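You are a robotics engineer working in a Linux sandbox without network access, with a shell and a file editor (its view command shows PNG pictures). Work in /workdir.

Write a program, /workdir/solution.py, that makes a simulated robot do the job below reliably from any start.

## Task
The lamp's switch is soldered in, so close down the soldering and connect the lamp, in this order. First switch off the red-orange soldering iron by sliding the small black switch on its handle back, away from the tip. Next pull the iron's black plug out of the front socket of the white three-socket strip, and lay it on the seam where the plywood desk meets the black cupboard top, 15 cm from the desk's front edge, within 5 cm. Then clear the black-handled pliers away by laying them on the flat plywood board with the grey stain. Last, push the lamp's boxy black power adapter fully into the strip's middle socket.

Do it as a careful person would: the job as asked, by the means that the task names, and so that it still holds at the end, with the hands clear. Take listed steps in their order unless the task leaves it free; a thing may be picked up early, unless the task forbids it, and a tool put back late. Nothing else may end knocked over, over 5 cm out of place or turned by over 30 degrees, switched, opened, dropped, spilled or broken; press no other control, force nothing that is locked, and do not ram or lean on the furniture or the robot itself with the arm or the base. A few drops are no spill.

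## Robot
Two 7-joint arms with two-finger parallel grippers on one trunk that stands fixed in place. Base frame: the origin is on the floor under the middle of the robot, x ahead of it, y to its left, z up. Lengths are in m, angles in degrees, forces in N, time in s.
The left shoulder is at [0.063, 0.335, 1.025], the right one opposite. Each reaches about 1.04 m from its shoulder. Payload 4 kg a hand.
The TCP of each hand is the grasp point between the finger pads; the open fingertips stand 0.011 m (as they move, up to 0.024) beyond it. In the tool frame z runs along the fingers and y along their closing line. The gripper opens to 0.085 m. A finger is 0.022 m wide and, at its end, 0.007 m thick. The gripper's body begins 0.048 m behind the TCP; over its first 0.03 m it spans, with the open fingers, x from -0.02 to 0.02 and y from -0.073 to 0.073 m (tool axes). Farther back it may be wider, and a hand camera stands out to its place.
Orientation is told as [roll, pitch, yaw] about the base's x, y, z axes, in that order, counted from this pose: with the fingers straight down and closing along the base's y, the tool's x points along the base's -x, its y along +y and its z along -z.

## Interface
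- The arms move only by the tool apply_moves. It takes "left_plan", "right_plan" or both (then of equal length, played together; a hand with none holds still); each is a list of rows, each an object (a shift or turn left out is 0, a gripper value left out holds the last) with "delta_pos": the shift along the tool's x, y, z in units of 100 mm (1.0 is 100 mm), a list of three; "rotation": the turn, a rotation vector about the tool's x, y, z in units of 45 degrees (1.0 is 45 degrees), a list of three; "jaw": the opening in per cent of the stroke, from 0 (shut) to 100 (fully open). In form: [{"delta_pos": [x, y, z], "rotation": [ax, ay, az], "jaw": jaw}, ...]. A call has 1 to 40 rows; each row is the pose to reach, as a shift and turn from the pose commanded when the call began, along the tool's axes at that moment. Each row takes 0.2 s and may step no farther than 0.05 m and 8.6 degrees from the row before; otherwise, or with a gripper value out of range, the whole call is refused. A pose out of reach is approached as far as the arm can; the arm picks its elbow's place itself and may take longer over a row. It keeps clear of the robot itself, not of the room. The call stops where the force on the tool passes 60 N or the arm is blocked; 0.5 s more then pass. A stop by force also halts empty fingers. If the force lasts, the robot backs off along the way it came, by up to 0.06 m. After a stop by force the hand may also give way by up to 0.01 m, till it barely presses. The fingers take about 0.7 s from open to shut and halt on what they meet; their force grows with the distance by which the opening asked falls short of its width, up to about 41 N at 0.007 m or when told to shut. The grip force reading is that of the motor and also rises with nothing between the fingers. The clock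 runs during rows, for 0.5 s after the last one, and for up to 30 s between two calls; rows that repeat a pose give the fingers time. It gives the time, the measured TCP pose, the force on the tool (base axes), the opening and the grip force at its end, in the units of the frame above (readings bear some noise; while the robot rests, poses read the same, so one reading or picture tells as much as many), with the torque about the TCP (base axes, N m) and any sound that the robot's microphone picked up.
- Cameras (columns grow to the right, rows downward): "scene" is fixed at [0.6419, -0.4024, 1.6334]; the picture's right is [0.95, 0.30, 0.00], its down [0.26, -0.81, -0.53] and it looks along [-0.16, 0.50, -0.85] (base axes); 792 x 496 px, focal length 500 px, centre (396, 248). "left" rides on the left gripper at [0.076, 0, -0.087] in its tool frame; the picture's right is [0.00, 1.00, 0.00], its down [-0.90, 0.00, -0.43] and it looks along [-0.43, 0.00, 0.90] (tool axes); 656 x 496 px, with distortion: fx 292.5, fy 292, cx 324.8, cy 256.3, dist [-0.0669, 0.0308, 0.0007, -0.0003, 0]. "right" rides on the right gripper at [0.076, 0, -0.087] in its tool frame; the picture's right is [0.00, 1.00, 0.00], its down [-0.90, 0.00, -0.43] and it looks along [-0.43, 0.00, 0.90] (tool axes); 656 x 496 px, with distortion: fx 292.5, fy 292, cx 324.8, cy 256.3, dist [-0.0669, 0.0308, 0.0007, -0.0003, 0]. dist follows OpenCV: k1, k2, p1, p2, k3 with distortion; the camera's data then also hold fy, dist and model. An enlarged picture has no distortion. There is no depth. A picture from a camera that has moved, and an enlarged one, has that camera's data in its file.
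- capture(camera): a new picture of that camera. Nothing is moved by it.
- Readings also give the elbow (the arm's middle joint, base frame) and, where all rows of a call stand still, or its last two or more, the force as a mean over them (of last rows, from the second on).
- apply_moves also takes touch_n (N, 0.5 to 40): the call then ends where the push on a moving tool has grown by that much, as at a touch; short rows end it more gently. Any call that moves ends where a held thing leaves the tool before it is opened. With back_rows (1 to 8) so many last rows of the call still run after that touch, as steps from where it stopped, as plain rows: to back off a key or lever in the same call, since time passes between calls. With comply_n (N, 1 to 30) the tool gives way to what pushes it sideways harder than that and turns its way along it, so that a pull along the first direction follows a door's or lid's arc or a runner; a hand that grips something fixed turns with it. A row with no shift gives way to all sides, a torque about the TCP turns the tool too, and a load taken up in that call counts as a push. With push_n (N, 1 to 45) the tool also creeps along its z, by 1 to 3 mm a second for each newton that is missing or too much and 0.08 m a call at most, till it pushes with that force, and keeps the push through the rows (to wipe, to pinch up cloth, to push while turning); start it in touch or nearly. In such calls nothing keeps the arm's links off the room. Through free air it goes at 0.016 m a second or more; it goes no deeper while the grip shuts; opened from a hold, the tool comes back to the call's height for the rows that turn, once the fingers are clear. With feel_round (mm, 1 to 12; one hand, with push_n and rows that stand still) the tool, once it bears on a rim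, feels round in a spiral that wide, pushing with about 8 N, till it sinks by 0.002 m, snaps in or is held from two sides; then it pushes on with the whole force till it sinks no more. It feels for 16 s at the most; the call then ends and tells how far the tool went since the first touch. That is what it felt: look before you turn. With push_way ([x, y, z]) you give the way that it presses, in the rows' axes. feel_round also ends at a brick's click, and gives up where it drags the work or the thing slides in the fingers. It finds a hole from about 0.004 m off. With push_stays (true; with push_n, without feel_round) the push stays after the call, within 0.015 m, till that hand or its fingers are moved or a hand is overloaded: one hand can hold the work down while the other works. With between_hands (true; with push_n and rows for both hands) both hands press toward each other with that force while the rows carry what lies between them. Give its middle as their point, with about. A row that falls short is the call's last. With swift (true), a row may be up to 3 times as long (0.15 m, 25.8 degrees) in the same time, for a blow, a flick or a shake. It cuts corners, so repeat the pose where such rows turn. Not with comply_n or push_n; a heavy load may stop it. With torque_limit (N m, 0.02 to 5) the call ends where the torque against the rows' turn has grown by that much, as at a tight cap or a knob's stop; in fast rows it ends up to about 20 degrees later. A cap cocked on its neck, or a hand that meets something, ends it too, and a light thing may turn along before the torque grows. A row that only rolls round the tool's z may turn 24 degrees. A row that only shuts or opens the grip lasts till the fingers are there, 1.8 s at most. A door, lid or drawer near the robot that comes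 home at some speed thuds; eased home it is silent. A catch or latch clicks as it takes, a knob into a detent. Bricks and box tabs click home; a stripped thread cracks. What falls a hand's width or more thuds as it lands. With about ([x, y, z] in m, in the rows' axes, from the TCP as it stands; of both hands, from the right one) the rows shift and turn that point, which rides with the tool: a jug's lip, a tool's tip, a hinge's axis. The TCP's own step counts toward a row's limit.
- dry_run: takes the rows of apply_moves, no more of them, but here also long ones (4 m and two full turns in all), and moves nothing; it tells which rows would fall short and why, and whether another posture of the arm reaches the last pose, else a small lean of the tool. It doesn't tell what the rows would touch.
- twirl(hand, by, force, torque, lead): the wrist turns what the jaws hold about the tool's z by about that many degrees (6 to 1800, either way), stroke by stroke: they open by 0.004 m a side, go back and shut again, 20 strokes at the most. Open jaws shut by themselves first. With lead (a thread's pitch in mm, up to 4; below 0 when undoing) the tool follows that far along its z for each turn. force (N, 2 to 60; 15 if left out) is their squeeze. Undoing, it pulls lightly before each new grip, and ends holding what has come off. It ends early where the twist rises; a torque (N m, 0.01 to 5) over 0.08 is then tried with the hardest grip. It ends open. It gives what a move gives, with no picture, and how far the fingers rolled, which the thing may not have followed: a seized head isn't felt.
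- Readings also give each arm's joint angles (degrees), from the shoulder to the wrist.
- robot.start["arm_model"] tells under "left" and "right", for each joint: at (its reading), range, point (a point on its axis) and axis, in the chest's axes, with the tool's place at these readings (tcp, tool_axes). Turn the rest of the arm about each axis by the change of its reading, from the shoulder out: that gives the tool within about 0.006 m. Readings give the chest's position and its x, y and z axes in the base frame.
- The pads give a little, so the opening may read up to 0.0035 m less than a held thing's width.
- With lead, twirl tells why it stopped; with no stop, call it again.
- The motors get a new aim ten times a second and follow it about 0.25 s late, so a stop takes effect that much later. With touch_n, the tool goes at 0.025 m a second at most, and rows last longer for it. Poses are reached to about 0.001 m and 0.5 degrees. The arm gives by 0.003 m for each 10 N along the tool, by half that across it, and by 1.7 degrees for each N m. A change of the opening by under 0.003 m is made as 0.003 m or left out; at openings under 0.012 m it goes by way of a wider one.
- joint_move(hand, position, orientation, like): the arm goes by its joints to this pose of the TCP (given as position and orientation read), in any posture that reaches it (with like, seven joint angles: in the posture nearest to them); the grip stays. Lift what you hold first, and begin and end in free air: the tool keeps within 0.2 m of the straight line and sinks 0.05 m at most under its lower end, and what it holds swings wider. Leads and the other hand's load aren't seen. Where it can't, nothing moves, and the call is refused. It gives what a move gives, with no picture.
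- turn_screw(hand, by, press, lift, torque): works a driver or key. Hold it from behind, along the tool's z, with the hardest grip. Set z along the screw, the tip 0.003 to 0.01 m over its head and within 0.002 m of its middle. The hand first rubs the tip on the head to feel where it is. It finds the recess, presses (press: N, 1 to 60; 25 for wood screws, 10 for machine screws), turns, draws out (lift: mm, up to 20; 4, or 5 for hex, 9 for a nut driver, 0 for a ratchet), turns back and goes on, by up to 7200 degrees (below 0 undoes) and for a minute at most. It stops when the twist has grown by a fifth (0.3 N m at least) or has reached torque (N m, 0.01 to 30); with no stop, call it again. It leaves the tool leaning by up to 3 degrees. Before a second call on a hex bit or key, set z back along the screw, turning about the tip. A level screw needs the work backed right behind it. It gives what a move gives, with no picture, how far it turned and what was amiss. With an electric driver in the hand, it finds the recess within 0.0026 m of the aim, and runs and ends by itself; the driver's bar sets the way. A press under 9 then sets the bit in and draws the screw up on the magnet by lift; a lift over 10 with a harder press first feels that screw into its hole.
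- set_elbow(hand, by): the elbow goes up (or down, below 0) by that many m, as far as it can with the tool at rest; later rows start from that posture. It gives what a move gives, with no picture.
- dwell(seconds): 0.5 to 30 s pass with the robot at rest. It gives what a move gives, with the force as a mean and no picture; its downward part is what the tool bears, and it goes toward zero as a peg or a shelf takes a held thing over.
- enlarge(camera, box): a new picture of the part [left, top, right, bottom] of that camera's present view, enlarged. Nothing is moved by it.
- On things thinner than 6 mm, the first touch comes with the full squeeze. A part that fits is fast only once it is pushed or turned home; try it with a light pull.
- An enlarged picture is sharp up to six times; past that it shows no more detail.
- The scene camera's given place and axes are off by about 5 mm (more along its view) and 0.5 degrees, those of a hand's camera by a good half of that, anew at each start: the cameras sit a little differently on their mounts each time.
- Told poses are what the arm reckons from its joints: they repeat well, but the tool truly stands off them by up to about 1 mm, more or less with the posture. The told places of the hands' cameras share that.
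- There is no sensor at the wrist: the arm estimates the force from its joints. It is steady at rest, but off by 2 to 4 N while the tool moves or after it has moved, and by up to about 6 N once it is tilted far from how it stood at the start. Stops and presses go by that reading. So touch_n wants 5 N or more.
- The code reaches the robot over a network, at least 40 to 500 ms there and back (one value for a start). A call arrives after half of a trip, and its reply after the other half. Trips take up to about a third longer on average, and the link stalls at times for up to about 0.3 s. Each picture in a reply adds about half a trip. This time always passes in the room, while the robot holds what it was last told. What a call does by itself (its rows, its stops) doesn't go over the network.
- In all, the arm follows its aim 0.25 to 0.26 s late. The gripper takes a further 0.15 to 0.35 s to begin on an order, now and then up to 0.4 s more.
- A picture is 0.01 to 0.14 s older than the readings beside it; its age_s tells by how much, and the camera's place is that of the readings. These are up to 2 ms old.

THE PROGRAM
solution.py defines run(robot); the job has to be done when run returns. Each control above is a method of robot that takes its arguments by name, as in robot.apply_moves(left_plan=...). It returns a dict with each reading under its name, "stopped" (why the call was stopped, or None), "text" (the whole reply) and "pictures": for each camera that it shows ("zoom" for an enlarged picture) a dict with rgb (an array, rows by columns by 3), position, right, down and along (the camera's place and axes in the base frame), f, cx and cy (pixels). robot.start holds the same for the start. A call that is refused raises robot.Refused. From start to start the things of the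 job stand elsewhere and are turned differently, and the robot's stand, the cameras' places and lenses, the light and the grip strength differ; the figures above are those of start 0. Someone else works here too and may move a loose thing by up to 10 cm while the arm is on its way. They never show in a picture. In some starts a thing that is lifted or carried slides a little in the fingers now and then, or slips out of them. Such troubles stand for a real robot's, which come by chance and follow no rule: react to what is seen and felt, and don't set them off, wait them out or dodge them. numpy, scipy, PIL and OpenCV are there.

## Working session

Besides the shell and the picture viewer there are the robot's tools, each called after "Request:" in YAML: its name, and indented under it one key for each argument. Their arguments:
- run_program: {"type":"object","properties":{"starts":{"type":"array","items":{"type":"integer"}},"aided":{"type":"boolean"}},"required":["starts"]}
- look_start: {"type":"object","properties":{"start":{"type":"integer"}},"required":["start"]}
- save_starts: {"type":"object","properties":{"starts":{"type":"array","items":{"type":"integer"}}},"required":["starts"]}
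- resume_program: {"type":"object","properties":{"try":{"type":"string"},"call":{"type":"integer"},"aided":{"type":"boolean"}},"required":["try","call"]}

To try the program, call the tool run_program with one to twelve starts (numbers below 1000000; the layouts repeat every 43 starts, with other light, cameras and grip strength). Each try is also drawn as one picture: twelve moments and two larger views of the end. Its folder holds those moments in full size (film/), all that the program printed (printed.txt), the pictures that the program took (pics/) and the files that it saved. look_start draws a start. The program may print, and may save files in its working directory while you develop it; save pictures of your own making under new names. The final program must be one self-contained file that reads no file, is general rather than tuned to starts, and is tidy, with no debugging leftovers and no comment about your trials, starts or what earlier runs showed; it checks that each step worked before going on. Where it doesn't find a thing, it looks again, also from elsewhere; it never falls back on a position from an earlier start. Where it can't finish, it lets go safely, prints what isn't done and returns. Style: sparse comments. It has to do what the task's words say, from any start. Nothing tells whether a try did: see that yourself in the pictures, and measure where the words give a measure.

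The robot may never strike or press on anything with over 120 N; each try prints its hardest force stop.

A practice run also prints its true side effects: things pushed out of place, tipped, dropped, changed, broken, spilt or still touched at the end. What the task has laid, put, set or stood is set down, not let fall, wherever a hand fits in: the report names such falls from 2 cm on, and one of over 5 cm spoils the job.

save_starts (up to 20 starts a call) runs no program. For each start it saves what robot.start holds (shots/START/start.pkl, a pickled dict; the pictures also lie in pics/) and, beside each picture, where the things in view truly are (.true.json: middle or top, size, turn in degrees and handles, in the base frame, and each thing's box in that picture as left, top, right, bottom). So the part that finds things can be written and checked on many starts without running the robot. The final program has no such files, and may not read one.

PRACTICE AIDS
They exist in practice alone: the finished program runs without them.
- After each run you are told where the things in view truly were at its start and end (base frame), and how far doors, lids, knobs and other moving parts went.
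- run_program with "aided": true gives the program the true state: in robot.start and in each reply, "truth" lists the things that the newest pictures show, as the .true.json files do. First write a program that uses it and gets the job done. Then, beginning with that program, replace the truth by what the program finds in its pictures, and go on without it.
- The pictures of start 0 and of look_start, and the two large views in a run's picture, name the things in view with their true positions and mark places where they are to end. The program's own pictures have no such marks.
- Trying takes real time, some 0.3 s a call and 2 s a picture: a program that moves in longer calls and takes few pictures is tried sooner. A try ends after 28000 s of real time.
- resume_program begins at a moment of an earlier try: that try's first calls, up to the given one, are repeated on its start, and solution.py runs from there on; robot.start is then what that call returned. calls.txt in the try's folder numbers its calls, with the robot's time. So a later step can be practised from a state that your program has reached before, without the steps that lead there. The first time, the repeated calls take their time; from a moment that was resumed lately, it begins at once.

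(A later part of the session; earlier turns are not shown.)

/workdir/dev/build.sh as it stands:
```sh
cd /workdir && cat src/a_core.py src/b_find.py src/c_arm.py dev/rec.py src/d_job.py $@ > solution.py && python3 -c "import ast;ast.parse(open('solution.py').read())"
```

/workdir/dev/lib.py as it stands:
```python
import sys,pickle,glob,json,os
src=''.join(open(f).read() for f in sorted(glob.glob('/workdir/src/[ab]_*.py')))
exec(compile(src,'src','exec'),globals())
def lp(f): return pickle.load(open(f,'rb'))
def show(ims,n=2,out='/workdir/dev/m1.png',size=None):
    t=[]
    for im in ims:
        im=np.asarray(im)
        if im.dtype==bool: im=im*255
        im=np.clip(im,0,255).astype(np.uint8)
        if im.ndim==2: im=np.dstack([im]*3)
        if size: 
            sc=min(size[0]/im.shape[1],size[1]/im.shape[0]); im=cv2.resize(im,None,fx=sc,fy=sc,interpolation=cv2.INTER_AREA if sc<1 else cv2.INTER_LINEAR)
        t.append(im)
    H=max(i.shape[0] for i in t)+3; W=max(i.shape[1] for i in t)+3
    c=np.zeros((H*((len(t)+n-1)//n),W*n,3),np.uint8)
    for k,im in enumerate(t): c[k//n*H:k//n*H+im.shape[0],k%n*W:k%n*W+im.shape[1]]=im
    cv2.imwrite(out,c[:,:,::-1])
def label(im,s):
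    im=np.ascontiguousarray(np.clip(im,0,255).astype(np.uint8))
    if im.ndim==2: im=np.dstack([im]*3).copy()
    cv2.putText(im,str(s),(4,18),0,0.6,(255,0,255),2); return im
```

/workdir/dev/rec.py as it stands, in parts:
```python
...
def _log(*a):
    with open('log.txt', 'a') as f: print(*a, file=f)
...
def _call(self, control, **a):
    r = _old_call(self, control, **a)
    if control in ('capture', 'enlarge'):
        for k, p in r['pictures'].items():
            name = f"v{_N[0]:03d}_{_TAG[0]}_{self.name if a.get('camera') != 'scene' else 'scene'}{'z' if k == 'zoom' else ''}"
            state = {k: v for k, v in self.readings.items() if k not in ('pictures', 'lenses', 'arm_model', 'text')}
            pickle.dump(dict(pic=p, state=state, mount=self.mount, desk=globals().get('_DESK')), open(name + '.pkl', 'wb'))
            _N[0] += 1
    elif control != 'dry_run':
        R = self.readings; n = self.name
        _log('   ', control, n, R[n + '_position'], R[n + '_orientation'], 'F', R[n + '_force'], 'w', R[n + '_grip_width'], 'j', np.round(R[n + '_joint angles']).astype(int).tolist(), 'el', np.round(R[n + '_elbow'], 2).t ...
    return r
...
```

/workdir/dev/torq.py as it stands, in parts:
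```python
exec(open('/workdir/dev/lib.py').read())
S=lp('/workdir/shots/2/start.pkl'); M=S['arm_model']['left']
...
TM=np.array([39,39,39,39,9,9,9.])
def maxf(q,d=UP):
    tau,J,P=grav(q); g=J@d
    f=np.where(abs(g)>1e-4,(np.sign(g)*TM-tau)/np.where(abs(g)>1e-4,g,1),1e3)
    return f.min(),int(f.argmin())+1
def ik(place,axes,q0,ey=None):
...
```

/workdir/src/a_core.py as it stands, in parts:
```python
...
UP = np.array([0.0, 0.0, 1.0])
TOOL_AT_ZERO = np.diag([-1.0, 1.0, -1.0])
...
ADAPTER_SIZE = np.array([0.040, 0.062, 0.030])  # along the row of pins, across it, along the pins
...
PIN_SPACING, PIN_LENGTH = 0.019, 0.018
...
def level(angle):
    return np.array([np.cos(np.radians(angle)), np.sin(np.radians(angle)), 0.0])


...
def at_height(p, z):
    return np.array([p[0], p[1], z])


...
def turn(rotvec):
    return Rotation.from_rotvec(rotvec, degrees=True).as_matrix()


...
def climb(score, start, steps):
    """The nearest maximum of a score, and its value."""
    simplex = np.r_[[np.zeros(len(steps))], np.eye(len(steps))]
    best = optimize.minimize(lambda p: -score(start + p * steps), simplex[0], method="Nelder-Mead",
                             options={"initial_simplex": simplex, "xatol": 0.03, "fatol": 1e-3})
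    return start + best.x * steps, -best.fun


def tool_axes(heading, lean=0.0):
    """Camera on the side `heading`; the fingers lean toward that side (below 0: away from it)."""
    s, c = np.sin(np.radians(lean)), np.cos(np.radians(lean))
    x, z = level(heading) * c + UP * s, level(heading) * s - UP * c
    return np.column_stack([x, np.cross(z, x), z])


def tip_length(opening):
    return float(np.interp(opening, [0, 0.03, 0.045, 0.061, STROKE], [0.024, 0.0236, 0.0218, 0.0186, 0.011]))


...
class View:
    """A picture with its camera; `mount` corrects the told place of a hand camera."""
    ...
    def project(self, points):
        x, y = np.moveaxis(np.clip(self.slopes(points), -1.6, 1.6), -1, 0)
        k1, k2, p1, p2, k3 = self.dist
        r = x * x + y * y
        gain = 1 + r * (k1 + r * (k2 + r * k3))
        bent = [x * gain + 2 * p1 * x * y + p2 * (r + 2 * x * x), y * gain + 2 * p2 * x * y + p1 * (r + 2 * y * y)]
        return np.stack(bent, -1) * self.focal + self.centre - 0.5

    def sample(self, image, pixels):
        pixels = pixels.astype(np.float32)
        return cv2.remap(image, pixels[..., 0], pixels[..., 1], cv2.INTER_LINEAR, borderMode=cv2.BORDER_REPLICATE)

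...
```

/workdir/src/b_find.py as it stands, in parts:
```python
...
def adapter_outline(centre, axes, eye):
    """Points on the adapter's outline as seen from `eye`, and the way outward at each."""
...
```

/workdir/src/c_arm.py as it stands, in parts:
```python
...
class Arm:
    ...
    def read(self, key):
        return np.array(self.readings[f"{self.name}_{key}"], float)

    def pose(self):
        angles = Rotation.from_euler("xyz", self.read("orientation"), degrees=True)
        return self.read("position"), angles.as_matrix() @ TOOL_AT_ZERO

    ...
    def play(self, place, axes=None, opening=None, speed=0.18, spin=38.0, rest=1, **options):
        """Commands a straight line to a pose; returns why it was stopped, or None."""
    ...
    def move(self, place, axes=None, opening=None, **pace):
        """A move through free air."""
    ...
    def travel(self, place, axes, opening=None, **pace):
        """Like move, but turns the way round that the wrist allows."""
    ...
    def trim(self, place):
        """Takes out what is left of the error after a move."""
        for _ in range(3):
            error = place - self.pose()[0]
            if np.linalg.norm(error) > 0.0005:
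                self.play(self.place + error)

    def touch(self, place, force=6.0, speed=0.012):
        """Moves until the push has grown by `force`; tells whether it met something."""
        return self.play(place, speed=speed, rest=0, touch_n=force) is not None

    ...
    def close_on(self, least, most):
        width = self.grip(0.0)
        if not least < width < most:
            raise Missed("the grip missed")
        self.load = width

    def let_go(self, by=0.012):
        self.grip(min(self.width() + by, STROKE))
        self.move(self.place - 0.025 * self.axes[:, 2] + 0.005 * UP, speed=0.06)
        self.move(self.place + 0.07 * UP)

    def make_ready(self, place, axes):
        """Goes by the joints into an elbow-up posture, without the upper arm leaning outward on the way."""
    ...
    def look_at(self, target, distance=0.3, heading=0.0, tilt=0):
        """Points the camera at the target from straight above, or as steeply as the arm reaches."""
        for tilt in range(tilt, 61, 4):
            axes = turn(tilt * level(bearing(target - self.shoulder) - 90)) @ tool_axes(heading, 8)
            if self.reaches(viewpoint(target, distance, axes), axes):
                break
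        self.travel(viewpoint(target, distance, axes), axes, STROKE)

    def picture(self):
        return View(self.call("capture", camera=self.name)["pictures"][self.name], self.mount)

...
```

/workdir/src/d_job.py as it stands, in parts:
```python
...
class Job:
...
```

Request:
run_program:
  starts: [7,21,27,4,12,18]
  aided: true

```text
start 7: the program ran to its end; ended at 33 s after 18 calls; force stops 0; side effects: soldering iron plug is still touched; picture: runs/016_start7/film.png
truly, at the start (base frame, m): soldering iron switch middle [0.418, -0.004, 0.784], slid to 0.007 (shut 0.0, open 0.007); soldering iron plug middle [0.605, 0.31, 0.783], turned 180.0 degrees; flat-nose pliers middle [0.523, -0.249, 0.756], turned -90.0 degrees; plywood offcut middle [0.68, 0.07, 0.759], turned -90.0 degrees; lamp power adapter middle [0.466, 0.275, 0.77], turned -58.0 degrees; socket middle [0.695, 0.31, 0.776], turned 180.0 degrees; lamp lead fork middle [0.477, -0.121, 0.756], turned -131.0 degrees; solder spool middle [0.524, -0.043, 0.763], turned -20.0 degrees; loose heat-shrink sleeve middle [0.563, -0.106, 0.752], turned -18.0 degrees; threaded heat-shrink sleeve middle [0.458, -0.14, 0.757], turned -147.0 degrees; threaded heat-shrink sleeve middle [0.455, -0.136, 0.753], turned -164.0 degrees; switch wire middle [0.435, -0.144, 0.755]; lamp return wire middle [0.433, -0.139, 0.754]; wired switch rocker middle [0.392, -0.179, 0.765], turned to -8.0 degrees (shut -8.0, open 8.0); wired rocker switch middle [0.398, -0.172, 0.759], turned -36.0 degrees; solder wire middle [0.51, 0.016, 0.751]
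truly, at the end (base frame, m): soldering iron switch middle [0.418, -0.004, 0.784], slid to 0.007 (shut 0.0, open 0.007); soldering iron plug middle [0.601, 0.312, 0.805], turned 180.0 degrees; flat-nose pliers middle [0.523, -0.249, 0.756], turned -90.0 degrees; plywood offcut middle [0.68, 0.07, 0.759], turned -90.0 degrees; lamp power adapter middle [0.466, 0.275, 0.77], turned -58.0 degrees; socket middle [0.695, 0.31, 0.776], turned 180.0 degrees; soldering iron cord middle [0.525, 0.435, 0.76]; heat gun plug middle [0.785, 0.31, 0.783], turned 180.0 degrees; pine drawer middle [0.598, 0.46, 0.619], slid to 0.0 (shut 0.0, open 0.36); lamp lead fork middle [0.477, -0.121, 0.756], turned -131.0 degrees; solder spool middle [0.524, -0.043, 0.763], turned -20.0 degrees; loose heat-shrink sleeve middle [0.563, -0.106, 0.752], turned -18.0 degrees; threaded heat-shrink sleeve middle [0.458, -0.14, 0.757], turned -147.0 degrees; threaded heat-shrink sleeve middle [0.455, -0.136, 0.753], turned -164.0 degrees; switch wire middle [0.435, -0.144, 0.755]; lamp return wire middle [0.433, -0.139, 0.754]
truly, parts that move: soldering iron switch slides from 0 (shut) to 7 (open) mm: 7 at the start, 7 to 7 on the way, 7 at the end; wired switch rocker turns from -8 (shut) to 8 (open) degrees: -8 at the start, -8 to -8 on the way, -8 at the end; pine drawer slides from 0 (shut) to 360 (open) mm: 0 at the start, 0 to 0 on the way, 0 at the end

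start 21: the program ran to its end; ended at 37 s after 20 calls; force stops 0; side effects: soldering iron plug is still touched; picture: runs/016_start21/film.png
truly, at the start (base frame, m): soldering iron switch middle [0.418, -0.004, 0.784], slid to 0.007 (shut 0.0, open 0.007); soldering iron plug middle [0.605, 0.31, 0.783], turned 180.0 degrees; flat-nose pliers middle [0.523, -0.249, 0.756], turned -90.0 degrees; plywood offcut middle [0.68, 0.07, 0.759], turned -90.0 degrees; lamp power adapter middle [0.466, 0.275, 0.77], turned -58.0 degrees; socket middle [0.695, 0.31, 0.776], turned 180.0 degrees; soldering iron cord middle [0.526, 0.436, 0.757]; threaded heat-shrink sleeve middle [0.458, -0.14, 0.757], turned -147.0 degrees; lamp lead fork middle [0.477, -0.121, 0.756], turned -131.0 degrees; switch wire middle [0.435, -0.144, 0.755]; lamp return wire middle [0.433, -0.139, 0.754]; threaded heat-shrink sleeve middle [0.455, -0.136, 0.753], turned -164.0 degrees; wired switch rocker middle [0.392, -0.179, 0.765], turned to -8.0 degrees (shut -8.0, open 8.0); solder spool middle [0.524, -0.043, 0.763], turned -20.0 degrees; wired rocker switch middle [0.398, -0.172, 0.759], turned -36.0 degrees; heat gun plug middle [0.785, 0.31, 0.783], turned 180.0 degrees
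truly, at the end (base frame, m): soldering iron switch middle [0.418, -0.004, 0.784], slid to 0.007 (shut 0.0, open 0.007); soldering iron plug middle [0.603, 0.309, 0.805], turned 180.0 degrees; flat-nose pliers middle [0.523, -0.249, 0.756], turned -90.0 degrees; plywood offcut middle [0.68, 0.07, 0.759], turned -90.0 degrees; lamp power adapter middle [0.466, 0.275, 0.77], turned -58.0 degrees; socket middle [0.695, 0.31, 0.776], turned 180.0 degrees; soldering iron cord middle [0.526, 0.434, 0.76]; heat gun plug middle [0.785, 0.31, 0.783], turned 180.0 degrees; pine drawer middle [0.598, 0.46, 0.619], slid to 0.0 (shut 0.0, open 0.36); heat gun cord middle [0.829, 0.459, 0.757]; heat gun middle [0.8, 0.082, 0.772], turned -90.0 degrees; heat gun switch middle [0.8, 0.085, 0.797], slid to 0.0 (shut 0.0, open 0.009); solder wire middle [0.51, 0.016, 0.751]; threaded heat-shrink sleeve middle [0.458, -0.14, 0.757], turned -147.0 degrees; lamp lead fork middle [0.477, -0.121, 0.756], turned -131.0 degrees; switch wire middle [0.435, -0.144, 0.755]
truly, parts that move: soldering iron switch slides from 0 (shut) to 7 (open) mm: 7 at the start, 7 to 7 on the way, 7 at the end; wired switch rocker turns from -8 (shut) to 8 (open) degrees: -8 at the start, -8 to -8 on the way, -8 at the end; pine drawer slides from 0 (shut) to 360 (open) mm: 0 at the start, 0 to 0 on the way, 0 at the end; heat gun switch slides from 0 (shut) to 9 (open) mm: 0 at the start, 0 to 0 on the way, 0 at the end

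start 27: the program ran to its end; ended at 35 s after 20 calls; force stops 0; side effects: soldering iron plug is still touched; picture: runs/016_start27/film.png
truly, at the start (base frame, m): soldering iron switch middle [0.418, -0.004, 0.784], slid to 0.007 (shut 0.0, open 0.007); soldering iron plug middle [0.605, 0.31, 0.783], turned 180.0 degrees; flat-nose pliers middle [0.523, -0.249, 0.756], turned -90.0 degrees; plywood offcut middle [0.68, 0.07, 0.759], turned -90.0 degrees; lamp power adapter middle [0.466, 0.275, 0.77], turned -58.0 degrees; socket middle [0.695, 0.31, 0.776], turned 180.0 degrees; soldering iron cord middle [0.526, 0.436, 0.757]; threaded heat-shrink sleeve middle [0.458, -0.14, 0.757], turned -147.0 degrees; lamp lead fork middle [0.477, -0.121, 0.756], turned -131.0 degrees; switch wire middle [0.435, -0.144, 0.755]; wired switch rocker middle [0.392, -0.179, 0.765], turned to -8.0 degrees (shut -8.0, open 8.0); lamp return wire middle [0.433, -0.139, 0.754]; threaded heat-shrink sleeve middle [0.455, -0.136, 0.753], turned -164.0 degrees; wired rocker switch middle [0.398, -0.172, 0.759], turned -36.0 degrees; solder spool middle [0.524, -0.043, 0.763], turned -20.0 degrees; soldering iron middle [0.42, 0.011, 0.766], turned -96.0 degrees
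truly, at the end (base frame, m): soldering iron switch middle [0.418, -0.004, 0.784], slid to 0.007 (shut 0.0, open 0.007); soldering iron plug middle [0.607, 0.314, 0.805], turned 180.0 degrees; flat-nose pliers middle [0.523, -0.249, 0.756], turned -90.0 degrees; plywood offcut middle [0.68, 0.07, 0.759], turned -90.0 degrees; lamp power adapter middle [0.466, 0.275, 0.77], turned -58.0 degrees; socket middle [0.695, 0.31, 0.776], turned 180.0 degrees; soldering iron cord middle [0.527, 0.436, 0.76]; heat gun plug middle [0.785, 0.31, 0.783], turned 180.0 degrees; pine drawer middle [0.598, 0.46, 0.619], slid to 0.0 (shut 0.0, open 0.36); heat gun cord middle [0.829, 0.459, 0.757]; heat gun middle [0.8, 0.082, 0.772], turned -90.0 degrees; heat gun switch middle [0.8, 0.085, 0.797], slid to 0.0 (shut 0.0, open 0.009); solder wire middle [0.51, 0.016, 0.751]; threaded heat-shrink sleeve middle [0.458, -0.14, 0.757], turned -147.0 degrees; lamp lead fork middle [0.477, -0.121, 0.756], turned -131.0 degrees; switch wire middle [0.435, -0.144, 0.755]
truly, parts that move: soldering iron switch slides from 0 (shut) to 7 (open) mm: 7 at the start, 7 to 7 on the way, 7 at the end; wired switch rocker turns from -8 (shut) to 8 (open) degrees: -8 at the start, -8 to -8 on the way, -8 at the end; pine drawer slides from 0 (shut) to 360 (open) mm: 0 at the start, 0 to 0 on the way, 0 at the end; heat gun switch slides from 0 (shut) to 9 (open) mm: 0 at the start, 0 to 0 on the way, 0 at the end

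start 4: the program ran to its end; ended at 35 s after 20 calls; force stops 0; side effects: soldering iron plug is still touched; picture: runs/016_start4/film.png
truly, at the start (base frame, m): soldering iron switch middle [0.418, 0.046, 0.784], slid to 0.007 (shut 0.0, open 0.007); soldering iron plug middle [0.605, 0.36, 0.783], turned -180.0 degrees; flat-nose pliers middle [0.524, -0.199, 0.756], turned -90.0 degrees; plywood offcut middle [0.68, 0.12, 0.759], turned -90.0 degrees; lamp power adapter middle [0.466, 0.325, 0.77], turned -58.0 degrees; socket middle [0.695, 0.36, 0.776], turned 180.0 degrees; soldering iron middle [0.42, 0.061, 0.766], turned -96.0 degrees; wired switch rocker middle [0.392, -0.129, 0.765], turned to -8.0 degrees (shut -8.0, open 8.0); wired rocker switch middle [0.398, -0.122, 0.759], turned -36.0 degrees; lamp return wire middle [0.433, -0.089, 0.754]; switch wire middle [0.435, -0.094, 0.755]; threaded heat-shrink sleeve middle [0.459, -0.089, 0.757], turned -147.0 degrees; threaded heat-shrink sleeve middle [0.455, -0.085, 0.753], turned -164.0 degrees; lamp lead fork middle [0.477, -0.071, 0.756], turned -131.0 degrees; solder spool middle [0.524, 0.007, 0.763], turned -20.0 degrees; supply return wire middle [0.381, -0.107, 0.737]
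truly, at the end (base frame, m): soldering iron switch middle [0.418, 0.046, 0.784], slid to 0.007 (shut 0.0, open 0.007); soldering iron plug middle [0.605, 0.358, 0.805], turned 180.0 degrees; flat-nose pliers middle [0.524, -0.199, 0.756], turned -90.0 degrees; plywood offcut middle [0.68, 0.12, 0.759], turned -90.0 degrees; lamp power adapter middle [0.466, 0.325, 0.77], turned -58.0 degrees; socket middle [0.695, 0.36, 0.776], turned 180.0 degrees; soldering iron cord middle [0.526, 0.484, 0.76]; heat gun plug middle [0.785, 0.36, 0.783], turned 180.0 degrees; pine drawer middle [0.598, 0.51, 0.619], slid to 0.0 (shut 0.0, open 0.36); heat gun cord middle [0.829, 0.509, 0.757]; heat gun middle [0.8, 0.133, 0.772], turned -90.0 degrees; heat gun switch middle [0.8, 0.135, 0.797], slid to 0.0 (shut 0.0, open 0.009); soldering iron middle [0.42, 0.061, 0.766], turned -96.0 degrees; wired switch rocker middle [0.392, -0.129, 0.765], turned to -8.0 degrees (shut -8.0, open 8.0); solder wire middle [0.51, 0.066, 0.751]; wired rocker switch middle [0.398, -0.122, 0.759], turned -36.0 degrees
truly, parts that move: soldering iron switch slides from 0 (shut) to 7 (open) mm: 7 at the start, 7 to 7 on the way, 7 at the end; wired switch rocker turns from -8 (shut) to 8 (open) degrees: -8 at the start, -8 to -8 on the way, -8 at the end; pine drawer slides from 0 (shut) to 360 (open) mm: 0 at the start, 0 to 0 on the way, 0 at the end; heat gun switch slides from 0 (shut) to 9 (open) mm: 0 at the start, 0 to 0 on the way, 0 at the end

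start 12: the program ran to its end; ended at 33 s after 18 calls; force stops 0; side effects: soldering iron plug is still touched; picture: runs/016_start12/film.png
truly, at the start (base frame, m): soldering iron switch middle [0.418, 0.046, 0.784], slid to 0.007 (shut 0.0, open 0.007); soldering iron plug middle [0.605, 0.36, 0.783], turned 180.0 degrees; flat-nose pliers middle [0.523, -0.199, 0.756], turned -90.0 degrees; plywood offcut middle [0.68, 0.12, 0.759], turned -90.0 degrees; lamp power adapter middle [0.466, 0.325, 0.77], turned -58.0 degrees; socket middle [0.695, 0.36, 0.776], turned 180.0 degrees; wired switch rocker middle [0.392, -0.129, 0.765], turned to -8.0 degrees (shut -8.0, open 8.0); wired rocker switch middle [0.398, -0.122, 0.759], turned -36.0 degrees; switch wire middle [0.435, -0.094, 0.755]; lamp return wire middle [0.433, -0.089, 0.754]; threaded heat-shrink sleeve middle [0.459, -0.09, 0.757], turned -147.0 degrees; threaded heat-shrink sleeve middle [0.455, -0.086, 0.753], turned -164.0 degrees; lamp lead fork middle [0.477, -0.071, 0.756], turned -131.0 degrees; supply return wire middle [0.381, -0.107, 0.737]; soldering iron middle [0.42, 0.061, 0.766], turned -96.0 degrees; soldering iron cord middle [0.526, 0.486, 0.757]
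truly, at the end (base frame, m): soldering iron switch middle [0.418, 0.046, 0.784], slid to 0.007 (shut 0.0, open 0.007); soldering iron plug middle [0.605, 0.358, 0.806], turned 180.0 degrees; flat-nose pliers middle [0.523, -0.199, 0.756], turned -90.0 degrees; plywood offcut middle [0.68, 0.12, 0.759], turned -90.0 degrees; lamp power adapter middle [0.466, 0.325, 0.77], turned -58.0 degrees; socket middle [0.695, 0.36, 0.776], turned 180.0 degrees; soldering iron cord middle [0.526, 0.484, 0.76]; heat gun plug middle [0.785, 0.36, 0.783], turned 180.0 degrees; pine drawer middle [0.598, 0.51, 0.619], slid to 0.0 (shut 0.0, open 0.36); heat gun cord middle [0.829, 0.509, 0.757]; wired switch rocker middle [0.392, -0.129, 0.765], turned to -8.0 degrees (shut -8.0, open 8.0); heat gun middle [0.8, 0.132, 0.772], turned -90.0 degrees; wired rocker switch middle [0.398, -0.122, 0.759], turned -36.0 degrees; switch wire middle [0.435, -0.094, 0.755]; lamp return wire middle [0.433, -0.089, 0.754]; threaded heat-shrink sleeve middle [0.459, -0.09, 0.757], turned -147.0 degrees
truly, parts that move: soldering iron switch slides from 0 (shut) to 7 (open) mm: 7 at the start, 7 to 7 on the way, 7 at the end; wired switch rocker turns from -8 (shut) to 8 (open) degrees: -8 at the start, -8 to -8 on the way, -8 at the end; pine drawer slides from 0 (shut) to 360 (open) mm: 0 at the start, 0 to 0 on the way, 0 at the end

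start 18: the program ran to its end; ended at 34 s after 20 calls; force stops 0; side effects: soldering iron plug is still touched; picture: runs/016_start18/film.png
truly, at the start (base frame, m): soldering iron switch middle [0.418, 0.046, 0.784], slid to 0.007 (shut 0.0, open 0.007); soldering iron plug middle [0.605, 0.36, 0.783], turned 180.0 degrees; flat-nose pliers middle [0.523, -0.199, 0.756], turned -90.0 degrees; plywood offcut middle [0.68, 0.12, 0.759], turned -90.0 degrees; lamp power adapter middle [0.466, 0.325, 0.77], turned -58.0 degrees; socket middle [0.695, 0.36, 0.776], turned 180.0 degrees; threaded heat-shrink sleeve middle [0.459, -0.09, 0.757], turned -147.0 degrees; lamp lead fork middle [0.477, -0.071, 0.756], turned -131.0 degrees; switch wire middle [0.435, -0.094, 0.755]; wired switch rocker middle [0.392, -0.129, 0.765], turned to -8.0 degrees (shut -8.0, open 8.0); lamp return wire middle [0.433, -0.089, 0.754]; threaded heat-shrink sleeve middle [0.455, -0.086, 0.753], turned -164.0 degrees; wired rocker switch middle [0.398, -0.122, 0.759], turned -36.0 degrees; solder spool middle [0.524, 0.007, 0.763], turned -20.0 degrees; loose heat-shrink sleeve middle [0.563, -0.056, 0.752], turned -18.0 degrees; soldering iron middle [0.42, 0.061, 0.766], turned -96.0 degrees
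truly, at the end (base frame, m): soldering iron switch middle [0.418, 0.046, 0.784], slid to 0.007 (shut 0.0, open 0.007); soldering iron plug middle [0.604, 0.36, 0.804], turned 180.0 degrees; flat-nose pliers middle [0.523, -0.199, 0.756], turned -90.0 degrees; plywood offcut middle [0.68, 0.12, 0.759], turned -90.0 degrees; lamp power adapter middle [0.466, 0.325, 0.77], turned -58.0 degrees; socket middle [0.695, 0.36, 0.776], turned 180.0 degrees; soldering iron cord middle [0.526, 0.485, 0.76]; heat gun plug middle [0.785, 0.36, 0.783], turned 180.0 degrees; pine drawer middle [0.598, 0.51, 0.619], slid to 0.0 (shut 0.0, open 0.36); heat gun cord middle [0.829, 0.509, 0.757]; heat gun middle [0.8, 0.132, 0.772], turned -90.0 degrees; heat gun switch middle [0.8, 0.135, 0.797], slid to 0.0 (shut 0.0, open 0.009); solder wire middle [0.51, 0.066, 0.751]; threaded heat-shrink sleeve middle [0.459, -0.09, 0.757], turned -147.0 degrees; lamp lead fork middle [0.477, -0.071, 0.756], turned -131.0 degrees; switch wire middle [0.435, -0.094, 0.755]
truly, parts that move: soldering iron switch slides from 0 (shut) to 7 (open) mm: 7 at the start, 7 to 7 on the way, 7 at the end; wired switch rocker turns from -8 (shut) to 8 (open) degrees: -8 at the start, -8 to -8 on the way, -8 at the end; pine drawer slides from 0 (shut) to 360 (open) mm: 0 at the start, 0 to 0 on the way, 0 at the end; heat gun switch slides from 0 (shut) to 9 (open) mm: 0 at the start, 0 to 0 on the way, 0 at the end
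```

```bash
cd /workdir && for n in 7 21 27 4 12 18; do echo -n "$n: "; grep PULL runs/016_start$n/log.txt | python3 -c "
import sys,re
for l in sys.stdin:
    v=[float(x) for x in re.findall(r'-?\d+\.?\d*',l)]
    print('%.1f:%.0f(%.0f)'%(v[3],v[6],v[4]),end='  ')
print()"; done
```

```text
7: 0.0:-5(0)  0.0:-11(1)  0.0:-16(1)  0.0:-20(2)  1.2:-21(-0)  10.6:-9(-6)  17.7:-0(-2)  15.4:-4(-2)  17.5:-2(-4)  20.0:-2(-4)  21.5:-2(-4)  
21: 0.0:-4(1)  0.0:-8(-1)  0.1:-14(2)  0.1:-16(1)  1.6:-17(1)  12.4:-4(-4)  13.1:-3(-0)  14.8:-2(1)  16.8:-3(-2)  19.3:-2(-1)  21.0:-2(-1)  
27: 0.0:-4(2)  0.0:-8(-0)  0.0:-12(0)  0.3:-15(2)  2.1:-16(2)  10.6:-5(-2)  14.4:-2(-3)  17.6:2(2)  17.5:-1(2)  19.5:-0(1)  21.4:1(0)  
4: 0.0:-5(1)  0.1:-10(1)  0.1:-15(1)  1.2:-16(-0)  3.1:-17(0)  14.8:-2(-6)  15.6:1(2)  16.0:0(1)  17.8:-1(1)  19.7:-1(1)  21.6:0(1)  
12: 0.0:-5(0)  0.0:-11(1)  0.1:-16(-2)  1.9:-18(1)  10.4:-7(-2)  10.4:-6(1)  14.3:-3(-0)  16.0:-2(1)  17.8:-3(-1)  19.7:-4(-0)  22.4:-3(1)  
18: 0.0:-6(1)  0.0:-11(1)  0.0:-16(1)  0.4:-19(-0)  3.3:-20(-2)  12.2:-8(-4)  13.7:-5(-1)  15.2:-6(2)  17.2:-5(-0)  19.0:-5(-0)  20.9:-4(-0)  
```

```bash
cd /workdir && cat > dev/torq2.py <<'E'
exec(open('/workdir/dev/torq.py').read().split("if __name__")[0])
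TM[:4]=36
for pl in ([0.705,0.26,0.80],[0.705,0.36,0.80],[0.605,0.36,0.80]):
  print(pl)
  for hd,ln in ((41,20),(41,30),(41,40),(-41,20),(-41,30),(-41,40)):
    out=[]
    for sw in (0,20,35,50,70):
        q0=np.array([25,55,50,70,-40,70,-hd*0.8]); ax=tool_axes(hd,ln)
        q,c=ik(np.array(pl),ax,q0,sw)
        out.append('%5.1f(j%d)'%maxf(q) if c<0.05 else '    -    ')
        if sw==35: qq=q
    print('  ',hd,ln,*out,qq.round())
E
python3 dev/torq2.py
cat > dev/ex8.py <<'E'

def run(robot):
    job = Job(robot); arm = job.left
    arm.make_ready(np.array([0.5, 0.24, 1.12]), tool_axes(0, 12))
    arm.picture()
    T = {o['name']: o for o in arm.readings['truth']}
    c = np.array(T['soldering iron plug']['centre'])
    axes = tool_axes(41, 35)
    place = at_height(c, 0.7885) + 0.002 * level(41) - axes[:, 2] * tip_length(0.05)
    arm.travel(place - 0.05 * axes[:, 2] + 0.02 * UP, axes, 0.07)
    arm.move(place, speed=0.05); arm.trim(place); arm.picture(); arm.close_on(0.03, 0.056); arm.picture()
    f0 = arm.read('force'); p0 = arm.pose()[0]
    for i in range(22):
        f = arm.read('force') - f0
        arm.play(arm.place + 0.003 * UP + f * [1, 1, 0] * 0.0002)
        _log('PULL', i, np.round((arm.pose()[0] - p0) * 1000, 1), np.round(arm.read('force') - f0, 1))
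        if arm.pose()[0][2] > p0[2] + 0.02: break
    arm.move(arm.place + 0.01 * UP); arm.picture()
    arm.move(arm.place + [-0.065, -0.07, 0], speed=0.08); arm.picture()
    arm.touch(arm.place - 0.06 * UP, 5); arm.picture(); arm.let_go()
    arm.look_at(at_height(c + [-0.06, -0.07, 0], 0.76)); arm.picture()
E
sh dev/build.sh dev/ex8.py
```

```text
[0.705, 0.26, 0.8]
   41 20  17.5(j2)  19.4(j2)  21.7(j2)  24.0(j2)  26.2(j2) [ 35.  58.  43.  76. -29.  45. -35.]
   41 30  18.9(j2)  21.7(j2)  25.0(j2)  28.4(j2)  31.8(j2) [ 41.  58.  43.  84. -19.  32. -46.]
   41 40  19.9(j2)  23.7(j2)  28.1(j2)  32.8(j2)  37.9(j2) [ 46.  59.  43.  89.   1.  22. -68.]
   -41 20  18.2(j2)  18.5(j2)  19.8(j2)  21.1(j2)  22.2(j2) [ 23.  57.  44.  81. -65.  55.  83.]
   -41 30  19.7(j2)  19.8(j2)  21.0(j2)  22.4(j2)  23.7(j2) [ 22.  56.  45.  90. -83.  54. 102.]
   -41 40  20.9(j2)  20.5(j2)  21.5(j2)  22.9(j2)  24.3(j2) [  19.   57.   44.   97. -100.   59.  119.]
[0.705, 0.36, 0.8]
   41 20  18.3(j2)  20.3(j2)  22.8(j2)  25.3(j2)  27.5(j2) [ 26.  57.  44.  80. -34.  41. -20.]
   41 30  19.8(j2)  22.9(j2)  26.5(j2)  30.2(j2)  33.8(j2) [ 32.  56.  44.  89. -30.  26. -26.]
   41 40  21.1(j2)  25.2(j2)  30.0(j2)  35.2(j2)  35.0(j6) [ 37.  57.  44.  96. -12.  12. -47.]
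   -41 20  18.0(j2)  18.2(j2)  19.2(j2)  20.4(j2)  21.4(j2) [ 12.  57.  44.  78. -65.  59.  91.]
   -41 30  19.3(j2)  19.1(j2)  20.1(j2)  21.2(j2)  22.3(j2) [ 10.  57.  44.  86. -80.  60. 108.]
   -41 40  20.4(j2)  19.7(j2)  20.4(j2)  21.4(j2)  22.6(j2) [  7.  58.  43.  92. -94.  65. 122.]
[0.605, 0.36, 0.8]
   41 20  29.1(j2)  34.0(j2)  40.1(j2)  45.9(j2)  50.5(j2) [ 35.  50.  49. 103. -45.  31.  -6.]
   41 30  30.9(j2)  37.9(j2)  46.3(j2)  49.1(j6)  50.7(j6) [ 41.  50.  49. 110. -50.  16.  -6.]
   41 40  32.5(j2)  41.3(j2)  39.3(j6)  40.0(j6)  38.7(j6) [ 45.  53.  47. 116. -85.   2.  24.]
   -41 20  28.6(j2)  29.2(j2)  31.6(j2)  33.9(j2)  35.6(j2) [ 18.  50.  49. 101. -72.  55. 108.]
   -41 30  30.2(j2)  29.7(j2)  31.5(j2)  33.5(j2)  35.0(j2) [ 13.  51.  48. 107. -86.  60. 125.]
   -41 40  31.6(j2)  29.8(j2)  30.8(j2)  32.4(j2)  33.8(j2) [  8.  53.  47. 112. -98.  68. 139.]
```

Request:
run_program:
  starts: [2,3]
  aided: true

```text
start 2: the program ran to its end; ended at 41 s after 30 calls; force stops 0; side effects: none; picture: runs/017_start2/film.png
truly, at the start (base frame, m): soldering iron switch middle [0.518, -0.054, 0.784], slid to 0.007 (shut 0.0, open 0.007); soldering iron plug middle [0.705, 0.26, 0.783], turned -180.0 degrees; flat-nose pliers middle [0.624, -0.299, 0.756], turned -90.0 degrees; plywood offcut middle [0.78, 0.02, 0.759], turned -90.0 degrees; lamp power adapter middle [0.566, 0.225, 0.77], turned -58.0 degrees; socket middle [0.795, 0.26, 0.776], turned 180.0 degrees; wired switch rocker middle [0.492, -0.229, 0.765], turned to -8.0 degrees (shut -8.0, open 8.0); wired rocker switch middle [0.498, -0.222, 0.759], turned -36.0 degrees; pliers handle middle [0.618, -0.36, 0.755], turned to 41.0 degrees (shut 0.0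, open 44.0); switch feed wire middle [0.487, -0.223, 0.741]; switch wire middle [0.535, -0.194, 0.755]; lamp return wire middle [0.533, -0.189, 0.754]; twisted wire joint middle [0.483, -0.188, 0.751], turned 134.0 degrees; threaded heat-shrink sleeve middle [0.479, -0.224, 0.732], turned 165.0 degrees; threaded heat-shrink sleeve middle [0.559, -0.189, 0.757], turned -147.0 degrees; supply return wire middle [0.481, -0.207, 0.737]
truly, at the end (base frame, m): soldering iron switch middle [0.518, -0.054, 0.784], slid to 0.007 (shut 0.0, open 0.007); soldering iron plug middle [0.64, 0.191, 0.771], turned 177.0 degrees; flat-nose pliers middle [0.624, -0.299, 0.756], turned -90.0 degrees; plywood offcut middle [0.78, 0.02, 0.759], turned -90.0 degrees; lamp power adapter middle [0.566, 0.225, 0.77], turned -58.0 degrees; socket middle [0.795, 0.26, 0.776], turned 180.0 degrees; wired switch rocker middle [0.492, -0.229, 0.765], turned to -8.0 degrees (shut -8.0, open 8.0); wired rocker switch middle [0.498, -0.222, 0.759], turned -36.0 degrees; pliers handle middle [0.618, -0.36, 0.755], turned to 41.0 degrees (shut 0.0, open 44.0); soldering iron cord middle [0.616, 0.356, 0.756]; switch wire middle [0.535, -0.194, 0.755]; lamp return wire middle [0.533, -0.189, 0.754]; twisted wire joint middle [0.483, -0.188, 0.751], turned 134.0 degrees; threaded heat-shrink sleeve middle [0.479, -0.224, 0.732], turned 165.0 degrees; threaded heat-shrink sleeve middle [0.559, -0.189, 0.757], turned -147.0 degrees; supply return wire middle [0.481, -0.207, 0.737]
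truly, parts that move: soldering iron switch slides from 0 (shut) to 7 (open) mm: 7 at the start, 7 to 7 on the way, 7 at the end; wired switch rocker turns from -8 (shut) to 8 (open) degrees: -8 at the start, -8 to -8 on the way, -8 at the end; pliers handle turns from 0 (shut) to 44 (open) degrees: 41 at the start, 41 to 41 on the way, 41 at the end; pine drawer slides from 0 (shut) to 360 (open) mm: 0 at the start, 0 to 0 on the way, 0 at the end

start 3: the program ran to its end; ended at 41 s after 29 calls; force stops 0; side effects: none; picture: runs/017_start3/film.png
truly, at the start (base frame, m): soldering iron switch middle [0.518, 0.046, 0.784], slid to 0.007 (shut 0.0, open 0.007); soldering iron plug middle [0.705, 0.36, 0.783], turned 180.0 degrees; flat-nose pliers middle [0.623, -0.199, 0.756], turned -90.0 degrees; plywood offcut middle [0.78, 0.12, 0.759], turned -90.0 degrees; lamp power adapter middle [0.566, 0.325, 0.77], turned -58.0 degrees; socket middle [0.795, 0.36, 0.776], turned 180.0 degrees; soldering iron cord middle [0.626, 0.486, 0.757]; wired switch rocker middle [0.492, -0.129, 0.765], turned to -8.0 degrees (shut -8.0, open 8.0); wired rocker switch middle [0.498, -0.122, 0.759], turned -36.0 degrees; soldering iron middle [0.52, 0.061, 0.766], turned -96.0 degrees; supply return wire middle [0.481, -0.107, 0.737]; lamp return wire middle [0.533, -0.089, 0.754]; switch wire middle [0.535, -0.094, 0.755]; threaded heat-shrink sleeve middle [0.479, -0.125, 0.732], turned 165.0 degrees; threaded heat-shrink sleeve middle [0.559, -0.09, 0.757], turned -147.0 degrees; threaded heat-shrink sleeve middle [0.555, -0.086, 0.753], turned -164.0 degrees
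truly, at the end (base frame, m): soldering iron switch middle [0.518, 0.046, 0.784], slid to 0.007 (shut 0.0, open 0.007); soldering iron plug middle [0.64, 0.289, 0.771], turned 177.0 degrees; flat-nose pliers middle [0.623, -0.199, 0.756], turned -90.0 degrees; plywood offcut middle [0.78, 0.12, 0.759], turned -90.0 degrees; lamp power adapter middle [0.566, 0.325, 0.77], turned -58.0 degrees; socket middle [0.795, 0.36, 0.776], turned 180.0 degrees; soldering iron cord middle [0.616, 0.455, 0.756]; soldering iron middle [0.52, 0.061, 0.766], turned -96.0 degrees; solder wire middle [0.61, 0.066, 0.751]; twisted wire joint middle [0.483, -0.088, 0.751], turned 134.0 degrees; wired switch rocker middle [0.492, -0.129, 0.765], turned to -8.0 degrees (shut -8.0, open 8.0); wired rocker switch middle [0.498, -0.122, 0.759], turned -36.0 degrees; supply return wire middle [0.481, -0.107, 0.737]; lamp return wire middle [0.533, -0.089, 0.754]; switch wire middle [0.535, -0.094, 0.755]; solder spool middle [0.624, 0.007, 0.763], turned -20.0 degrees
truly, parts that move: soldering iron switch slides from 0 (shut) to 7 (open) mm: 7 at the start, 7 to 7 on the way, 7 at the end; wired switch rocker turns from -8 (shut) to 8 (open) degrees: -8 at the start, -8 to -8 on the way, -8 at the end; pine drawer slides from 0 (shut) to 360 (open) mm: 0 at the start, 0 to 0 on the way, 0 at the end; heat gun switch slides from 0 (shut) to 9 (open) mm: 0 at the start, 0 to 0 on the way, 0 at the end
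```

```bash
cd /workdir && for n in 2 3; do echo -n "$n: "; grep PULL runs/017_start$n/log.txt | python3 -c "
import sys,re
for l in sys.stdin:
    v=[float(x) for x in re.findall(r'-?\d+\.?\d*',l)]
    print('%.1f:%.0f(%.0f,%.0f)'%(v[3],v[6],v[4],v[5]),end='  ')
print()"; done; grep -v PULL runs/017_start2/log.txt | sed -n '3,9p;17,30p' | cut -c1-250
python3 - <<'E'
exec(open('dev/lib.py').read())
fs=sorted(glob.glob('runs/017_start2/v*.pkl'))[1:]
show([label(lp(f)['pic']['rgb'],os.path.basename(f)[:4]) for f in fs],3,size=(520,400))
E
```

```text
2: 0.1:-6(2,-0)  0.1:-15(-0,0)  0.2:-21(-0,-0)  11.0:-8(-5,2)  16.1:-1(3,2)  17.2:-4(3,2)  19.9:-4(1,2)  23.3:-4(1,1)  
3: 0.0:-7(1,-0)  0.1:-16(1,-1)  0.2:-19(1,-2)  3.1:-19(1,-1)  16.8:-0(1,1)  17.8:-2(0,2)  20.4:-2(-0,-1)  
    apply_moves left [0.6757, 0.2338, 0.8662] [-0.3, 35.1, -139.3] F [-1.1, -0.1, 1.8] w 0.0706 j [-128, -57, -121, 86, -27, 36, -40] el [0.27, 0.04, 1.25] 
    apply_moves left [0.697, 0.253, 0.8055] [0.1, 34.9, -139.1] F [-0.5, -1.6, 1.7] w 0.0706 j [-133, -62, -126, 86, -31, 30, -38] el [0.31, 0.05, 1.22] 
    apply_moves left [0.6981, 0.2538, 0.8053] [0.1, 34.9, -139.1] F [-0.5, -1.4, 1.7] w 0.0706 j [-133, -62, -126, 85, -32, 30, -38] el [0.31, 0.05, 1.22] 
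    apply_moves left [0.697, 0.2533, 0.8053] [0.1, 34.9, -139.1] F [-1.4, -1.4, 1.4] w 0.0706 j [-133, -62, -126, 86, -32, 30, -38] el [0.31, 0.05, 1.22] 
    apply_moves left [0.698, 0.2542, 0.8065] [0.1, 34.9, -139.1] F [-1.5, -1.1, 1.4] w 0.0706 j [-133, -62, -126, 85, -31, 30, -38] el [0.31, 0.05, 1.22] 
    apply_moves left [0.6977, 0.2541, 0.8067] [0.0, 35.0, -139.1] F [-1.6, -1.0, 4.3] w 0.0536 j [-133, -62, -126, 85, -31, 30, -38] el [0.31, 0.05, 1.22] 
    apply_moves left [0.6977, 0.2541, 0.8068] [0.1, 34.9, -139.1] F [-0.1, -1.4, -2.2] w 0.0536 j [-133, -62, -126, 85, -32, 30, -38] el [0.31, 0.05, 1.22] 
    apply_moves left [0.6978, 0.2549, 0.8396] [0.1, 34.9, -139.0] F [-0.8, 1.1, -0.8] w 0.0536 j [-133, -60, -124, 85, -30, 34, -37] el [0.3, 0.05, 1.23] 
    apply_moves left [0.6326, 0.1845, 0.8402] [0.1, 34.9, -139.0] F [-0.6, 0.3, 0.9] w 0.0536 j [-119, -59, -120, 91, -29, 35, -45] el [0.22, 0.01, 1.24] 
    apply_moves left [0.6335, 0.1844, 0.7946] [0.0, 35.0, -139.1] F [-1.6, -0.7, 2.1] w 0.0536 j [-120, -63, -123, 92, -32, 31, -45] el [0.24, -0.0, 1.21] stopped in row 21 (left hand): TOUCH; the commanded pose now lies on the row's line, as far alo
    apply_moves left [0.6332, 0.1852, 0.795] [0.1, 34.9, -139.1] F [-1.2, -0.8, 1.4] w 0.0662 j [-121, -63, -123, 92, -32, 31, -45] el [0.24, -0.0, 1.21] 
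    apply_moves left [0.6227, 0.1754, 0.8203] [0.1, 34.9, -139.0] F [-1.1, -0.1, 0.7] w 0.0662 j [-118, -61, -120, 92, -31, 34, -46] el [0.22, -0.01, 1.22] 
    apply_moves left [0.622, 0.1761, 0.8906] [0.1, 34.9, -139.1] F [-2.0, -1.3, 0.3] w 0.0662 j [-116, -56, -115, 90, -28, 42, -45] el [0.2, 0.01, 1.26] 
    apply_moves left [0.5835, 0.1902, 0.9635] [-0.1, 7.8, 179.8] F [-0.8, -2.2, 0.7] w 0.0853 j [-142, -35, -139, 81, -24, 65, 6] el [0.24, 0.17, 1.37] 
```

View /workdir/dev/m1.png

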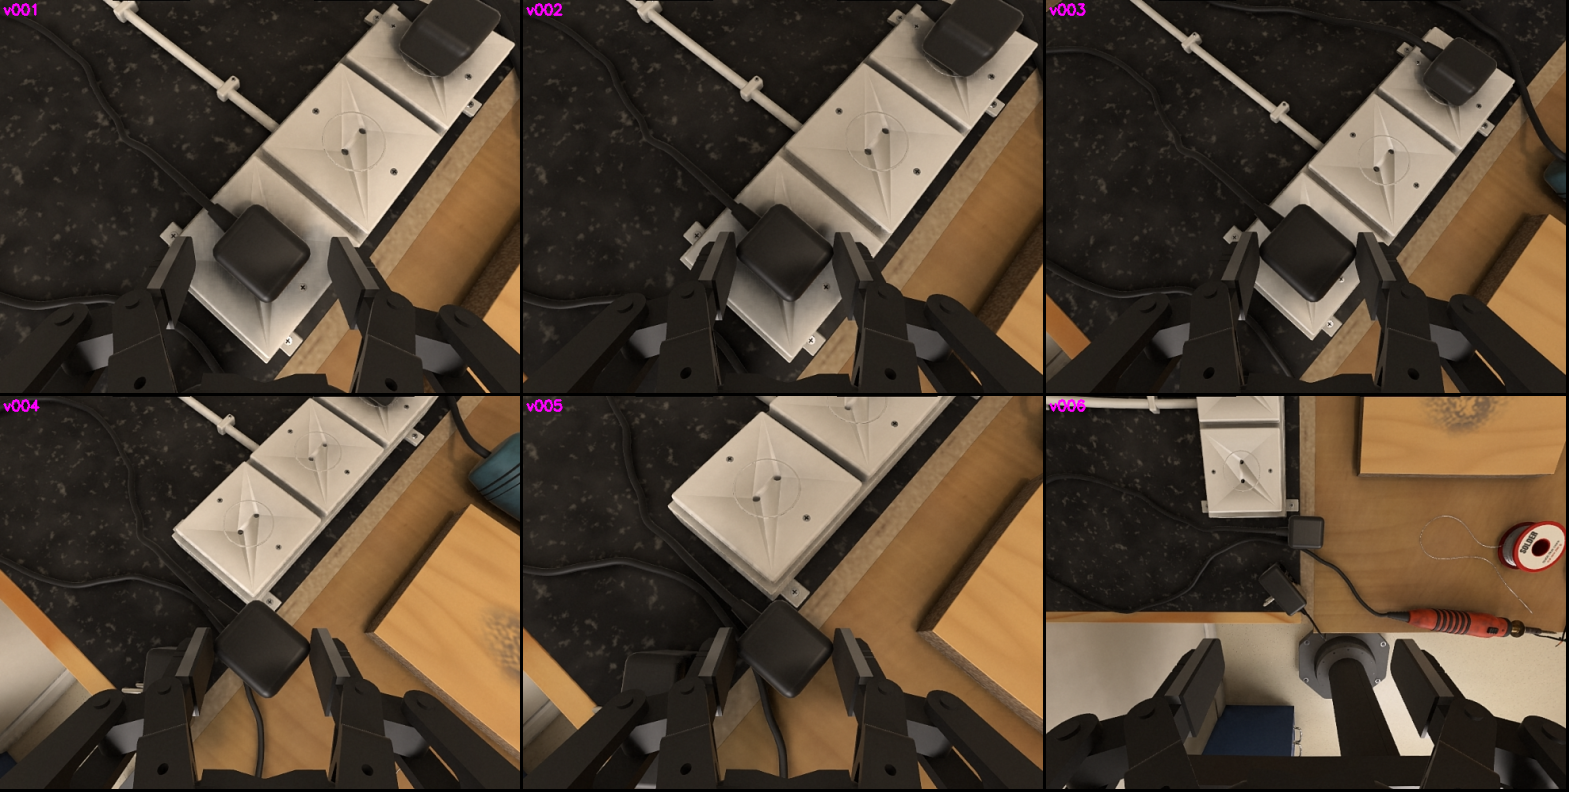

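```bash
cd /workdir && cat >> src/b_find.py <<'E'


def fit_held_adapter(view, hand, guess):
    """The adapter's centre (x, y, z) and turn about y, in the tool's axes, from its outline and its nearer pin."""
    image = cv2.GaussianBlur(np.log(view.grey + 12), (0, 0), 1.0)
    place, axes = hand
    cap = np.radians(np.linspace(-90, 90, 9))
    pin_outward = np.r_[np.c_[0 * cap, np.sin(cap), np.cos(cap)], [[0, 1, 0]] * 4, [[0, -1, 0]] * 4]
    pin = np.array([PIN_SPACING / 2, 0, ADAPTER_SIZE[2] / 2 + PIN_LENGTH - 0.002]) + 0.002 * pin_outward
    pin[9:, 2] -= np.tile([0.002, 0.004, 0.006, 0.008], 2)

    def score(p, reach):
        centre, held = place + axes @ p[:3], axes @ turn([0, p[3], 0])
        points, outward = adapter_outline(centre, held, view.place)
        local = (points - place) @ axes
        clear = (abs(local[:, 1]) < 0.029) | (local[:, 2] > 0.026)
        points, outward = np.r_[points[clear], centre + pin @ held.T], np.r_[outward[clear], pin_outward @ held.T]
        inner, outer = view.sample(image, view.project([points - reach * outward, points + reach * outward]))
        return np.mean(np.tanh(abs(outer - inner) / 0.5))

    starts = [guess + [x, 0, z, a] for x in (-0.006, 0, 0.006) for z in (-0.005, 0, 0.005) for a in (-14, 0, 14)]
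    rough = [climb(lambda p: score(p, 0.0012), start, [0.002, 0.001, 0.002, 4]) for start in starts]
    rough.sort(key=lambda fit: -fit[1])
    return max((climb(lambda p: score(p, 0.0004), p, [0.0007, 0.0004, 0.0007, 1.5]) for p, _ in rough[:5]),
               key=lambda fit: fit[1])
E
cat > dev/t2.py <<'E'
exec(open('/workdir/dev/lib.py').read())
import time
def hand(st,n='left'): return np.array(st[n+'_position']), Rotation.from_euler('xyz',st[n+'_orientation'],degrees=True).as_matrix()@TOOL_AT_ZERO
ims=[]
for f in sys.argv[1:]:
    d=lp(f); v=View(d['pic'],d['mount']); h=hand(d['state']); t=time.time()
    p,val=fit_held_adapter(v,h,np.array([0,0,0.026,40.]))
    c,ax=h[0]+h[1]@p[:3],h[1]@turn([0,p[3],0])
    T=[o for o in d['state'].get('truth',[]) if 'adapter' in o['name']]
    print(f[5:],np.round(p[:3]*1000,1),round(p[3],1),'val %.2f'%val,'t %.1f'%(time.time()-t),'world',c.round(4),'tilt %.1f'%np.degrees(np.arccos(-ax[2,2])),[(o['centre'],o['tilt']) for o in T])
    im=v.rgb.copy(); pts,_=adapter_outline(c,ax,v.place)
    for q in v.project(np.r_[pts,[c+ax@[0.0095,0,0.033]]]): cv2.circle(im,(int(q[0]*16),int(q[1]*16)),24,(0,255,0),-1,cv2.LINE_AA,4)
    ims.append(label(im,f[5:].replace('_plug_in_leftz.pkl','')))
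show(ims,2 if len(ims)<5 else 4,size=(656,496) if len(ims)<5 else (400,300))
E
python3 dev/t2.py runs/014_start15/v02[6789]*.pkl
```

```text
014_start15/v026_plug_in_leftz.pkl [-4.2  3.7 31.1] 35.2 val 0.51 t 1.3 world [0.4707 0.27   0.764 ] tilt 85.5 [([0.466, 0.275, 0.77], 90)]
014_start15/v027_plug_in_leftz.pkl [-0.5  0.5 24.9] 40.5 val 0.73 t 1.2 world [0.4698 0.2661 0.7711] tilt 90.9 [([0.464, 0.274, 0.77], 90)]
014_start15/v028_plug_in_leftz.pkl [-0.7  0.5 25.8] 41.3 val 0.57 t 1.4 world [0.4697 0.2669 0.8404] tilt 91.6 [([0.464, 0.274, 0.84], 90)]
014_start15/v029_plug_in_leftz.pkl [ 1.5 -0.  30.5] 51.6 val 0.60 t 1.2 world [0.6965 0.309  0.8133] tilt 11.8 [([0.7, 0.31, 0.805], 6)]
```

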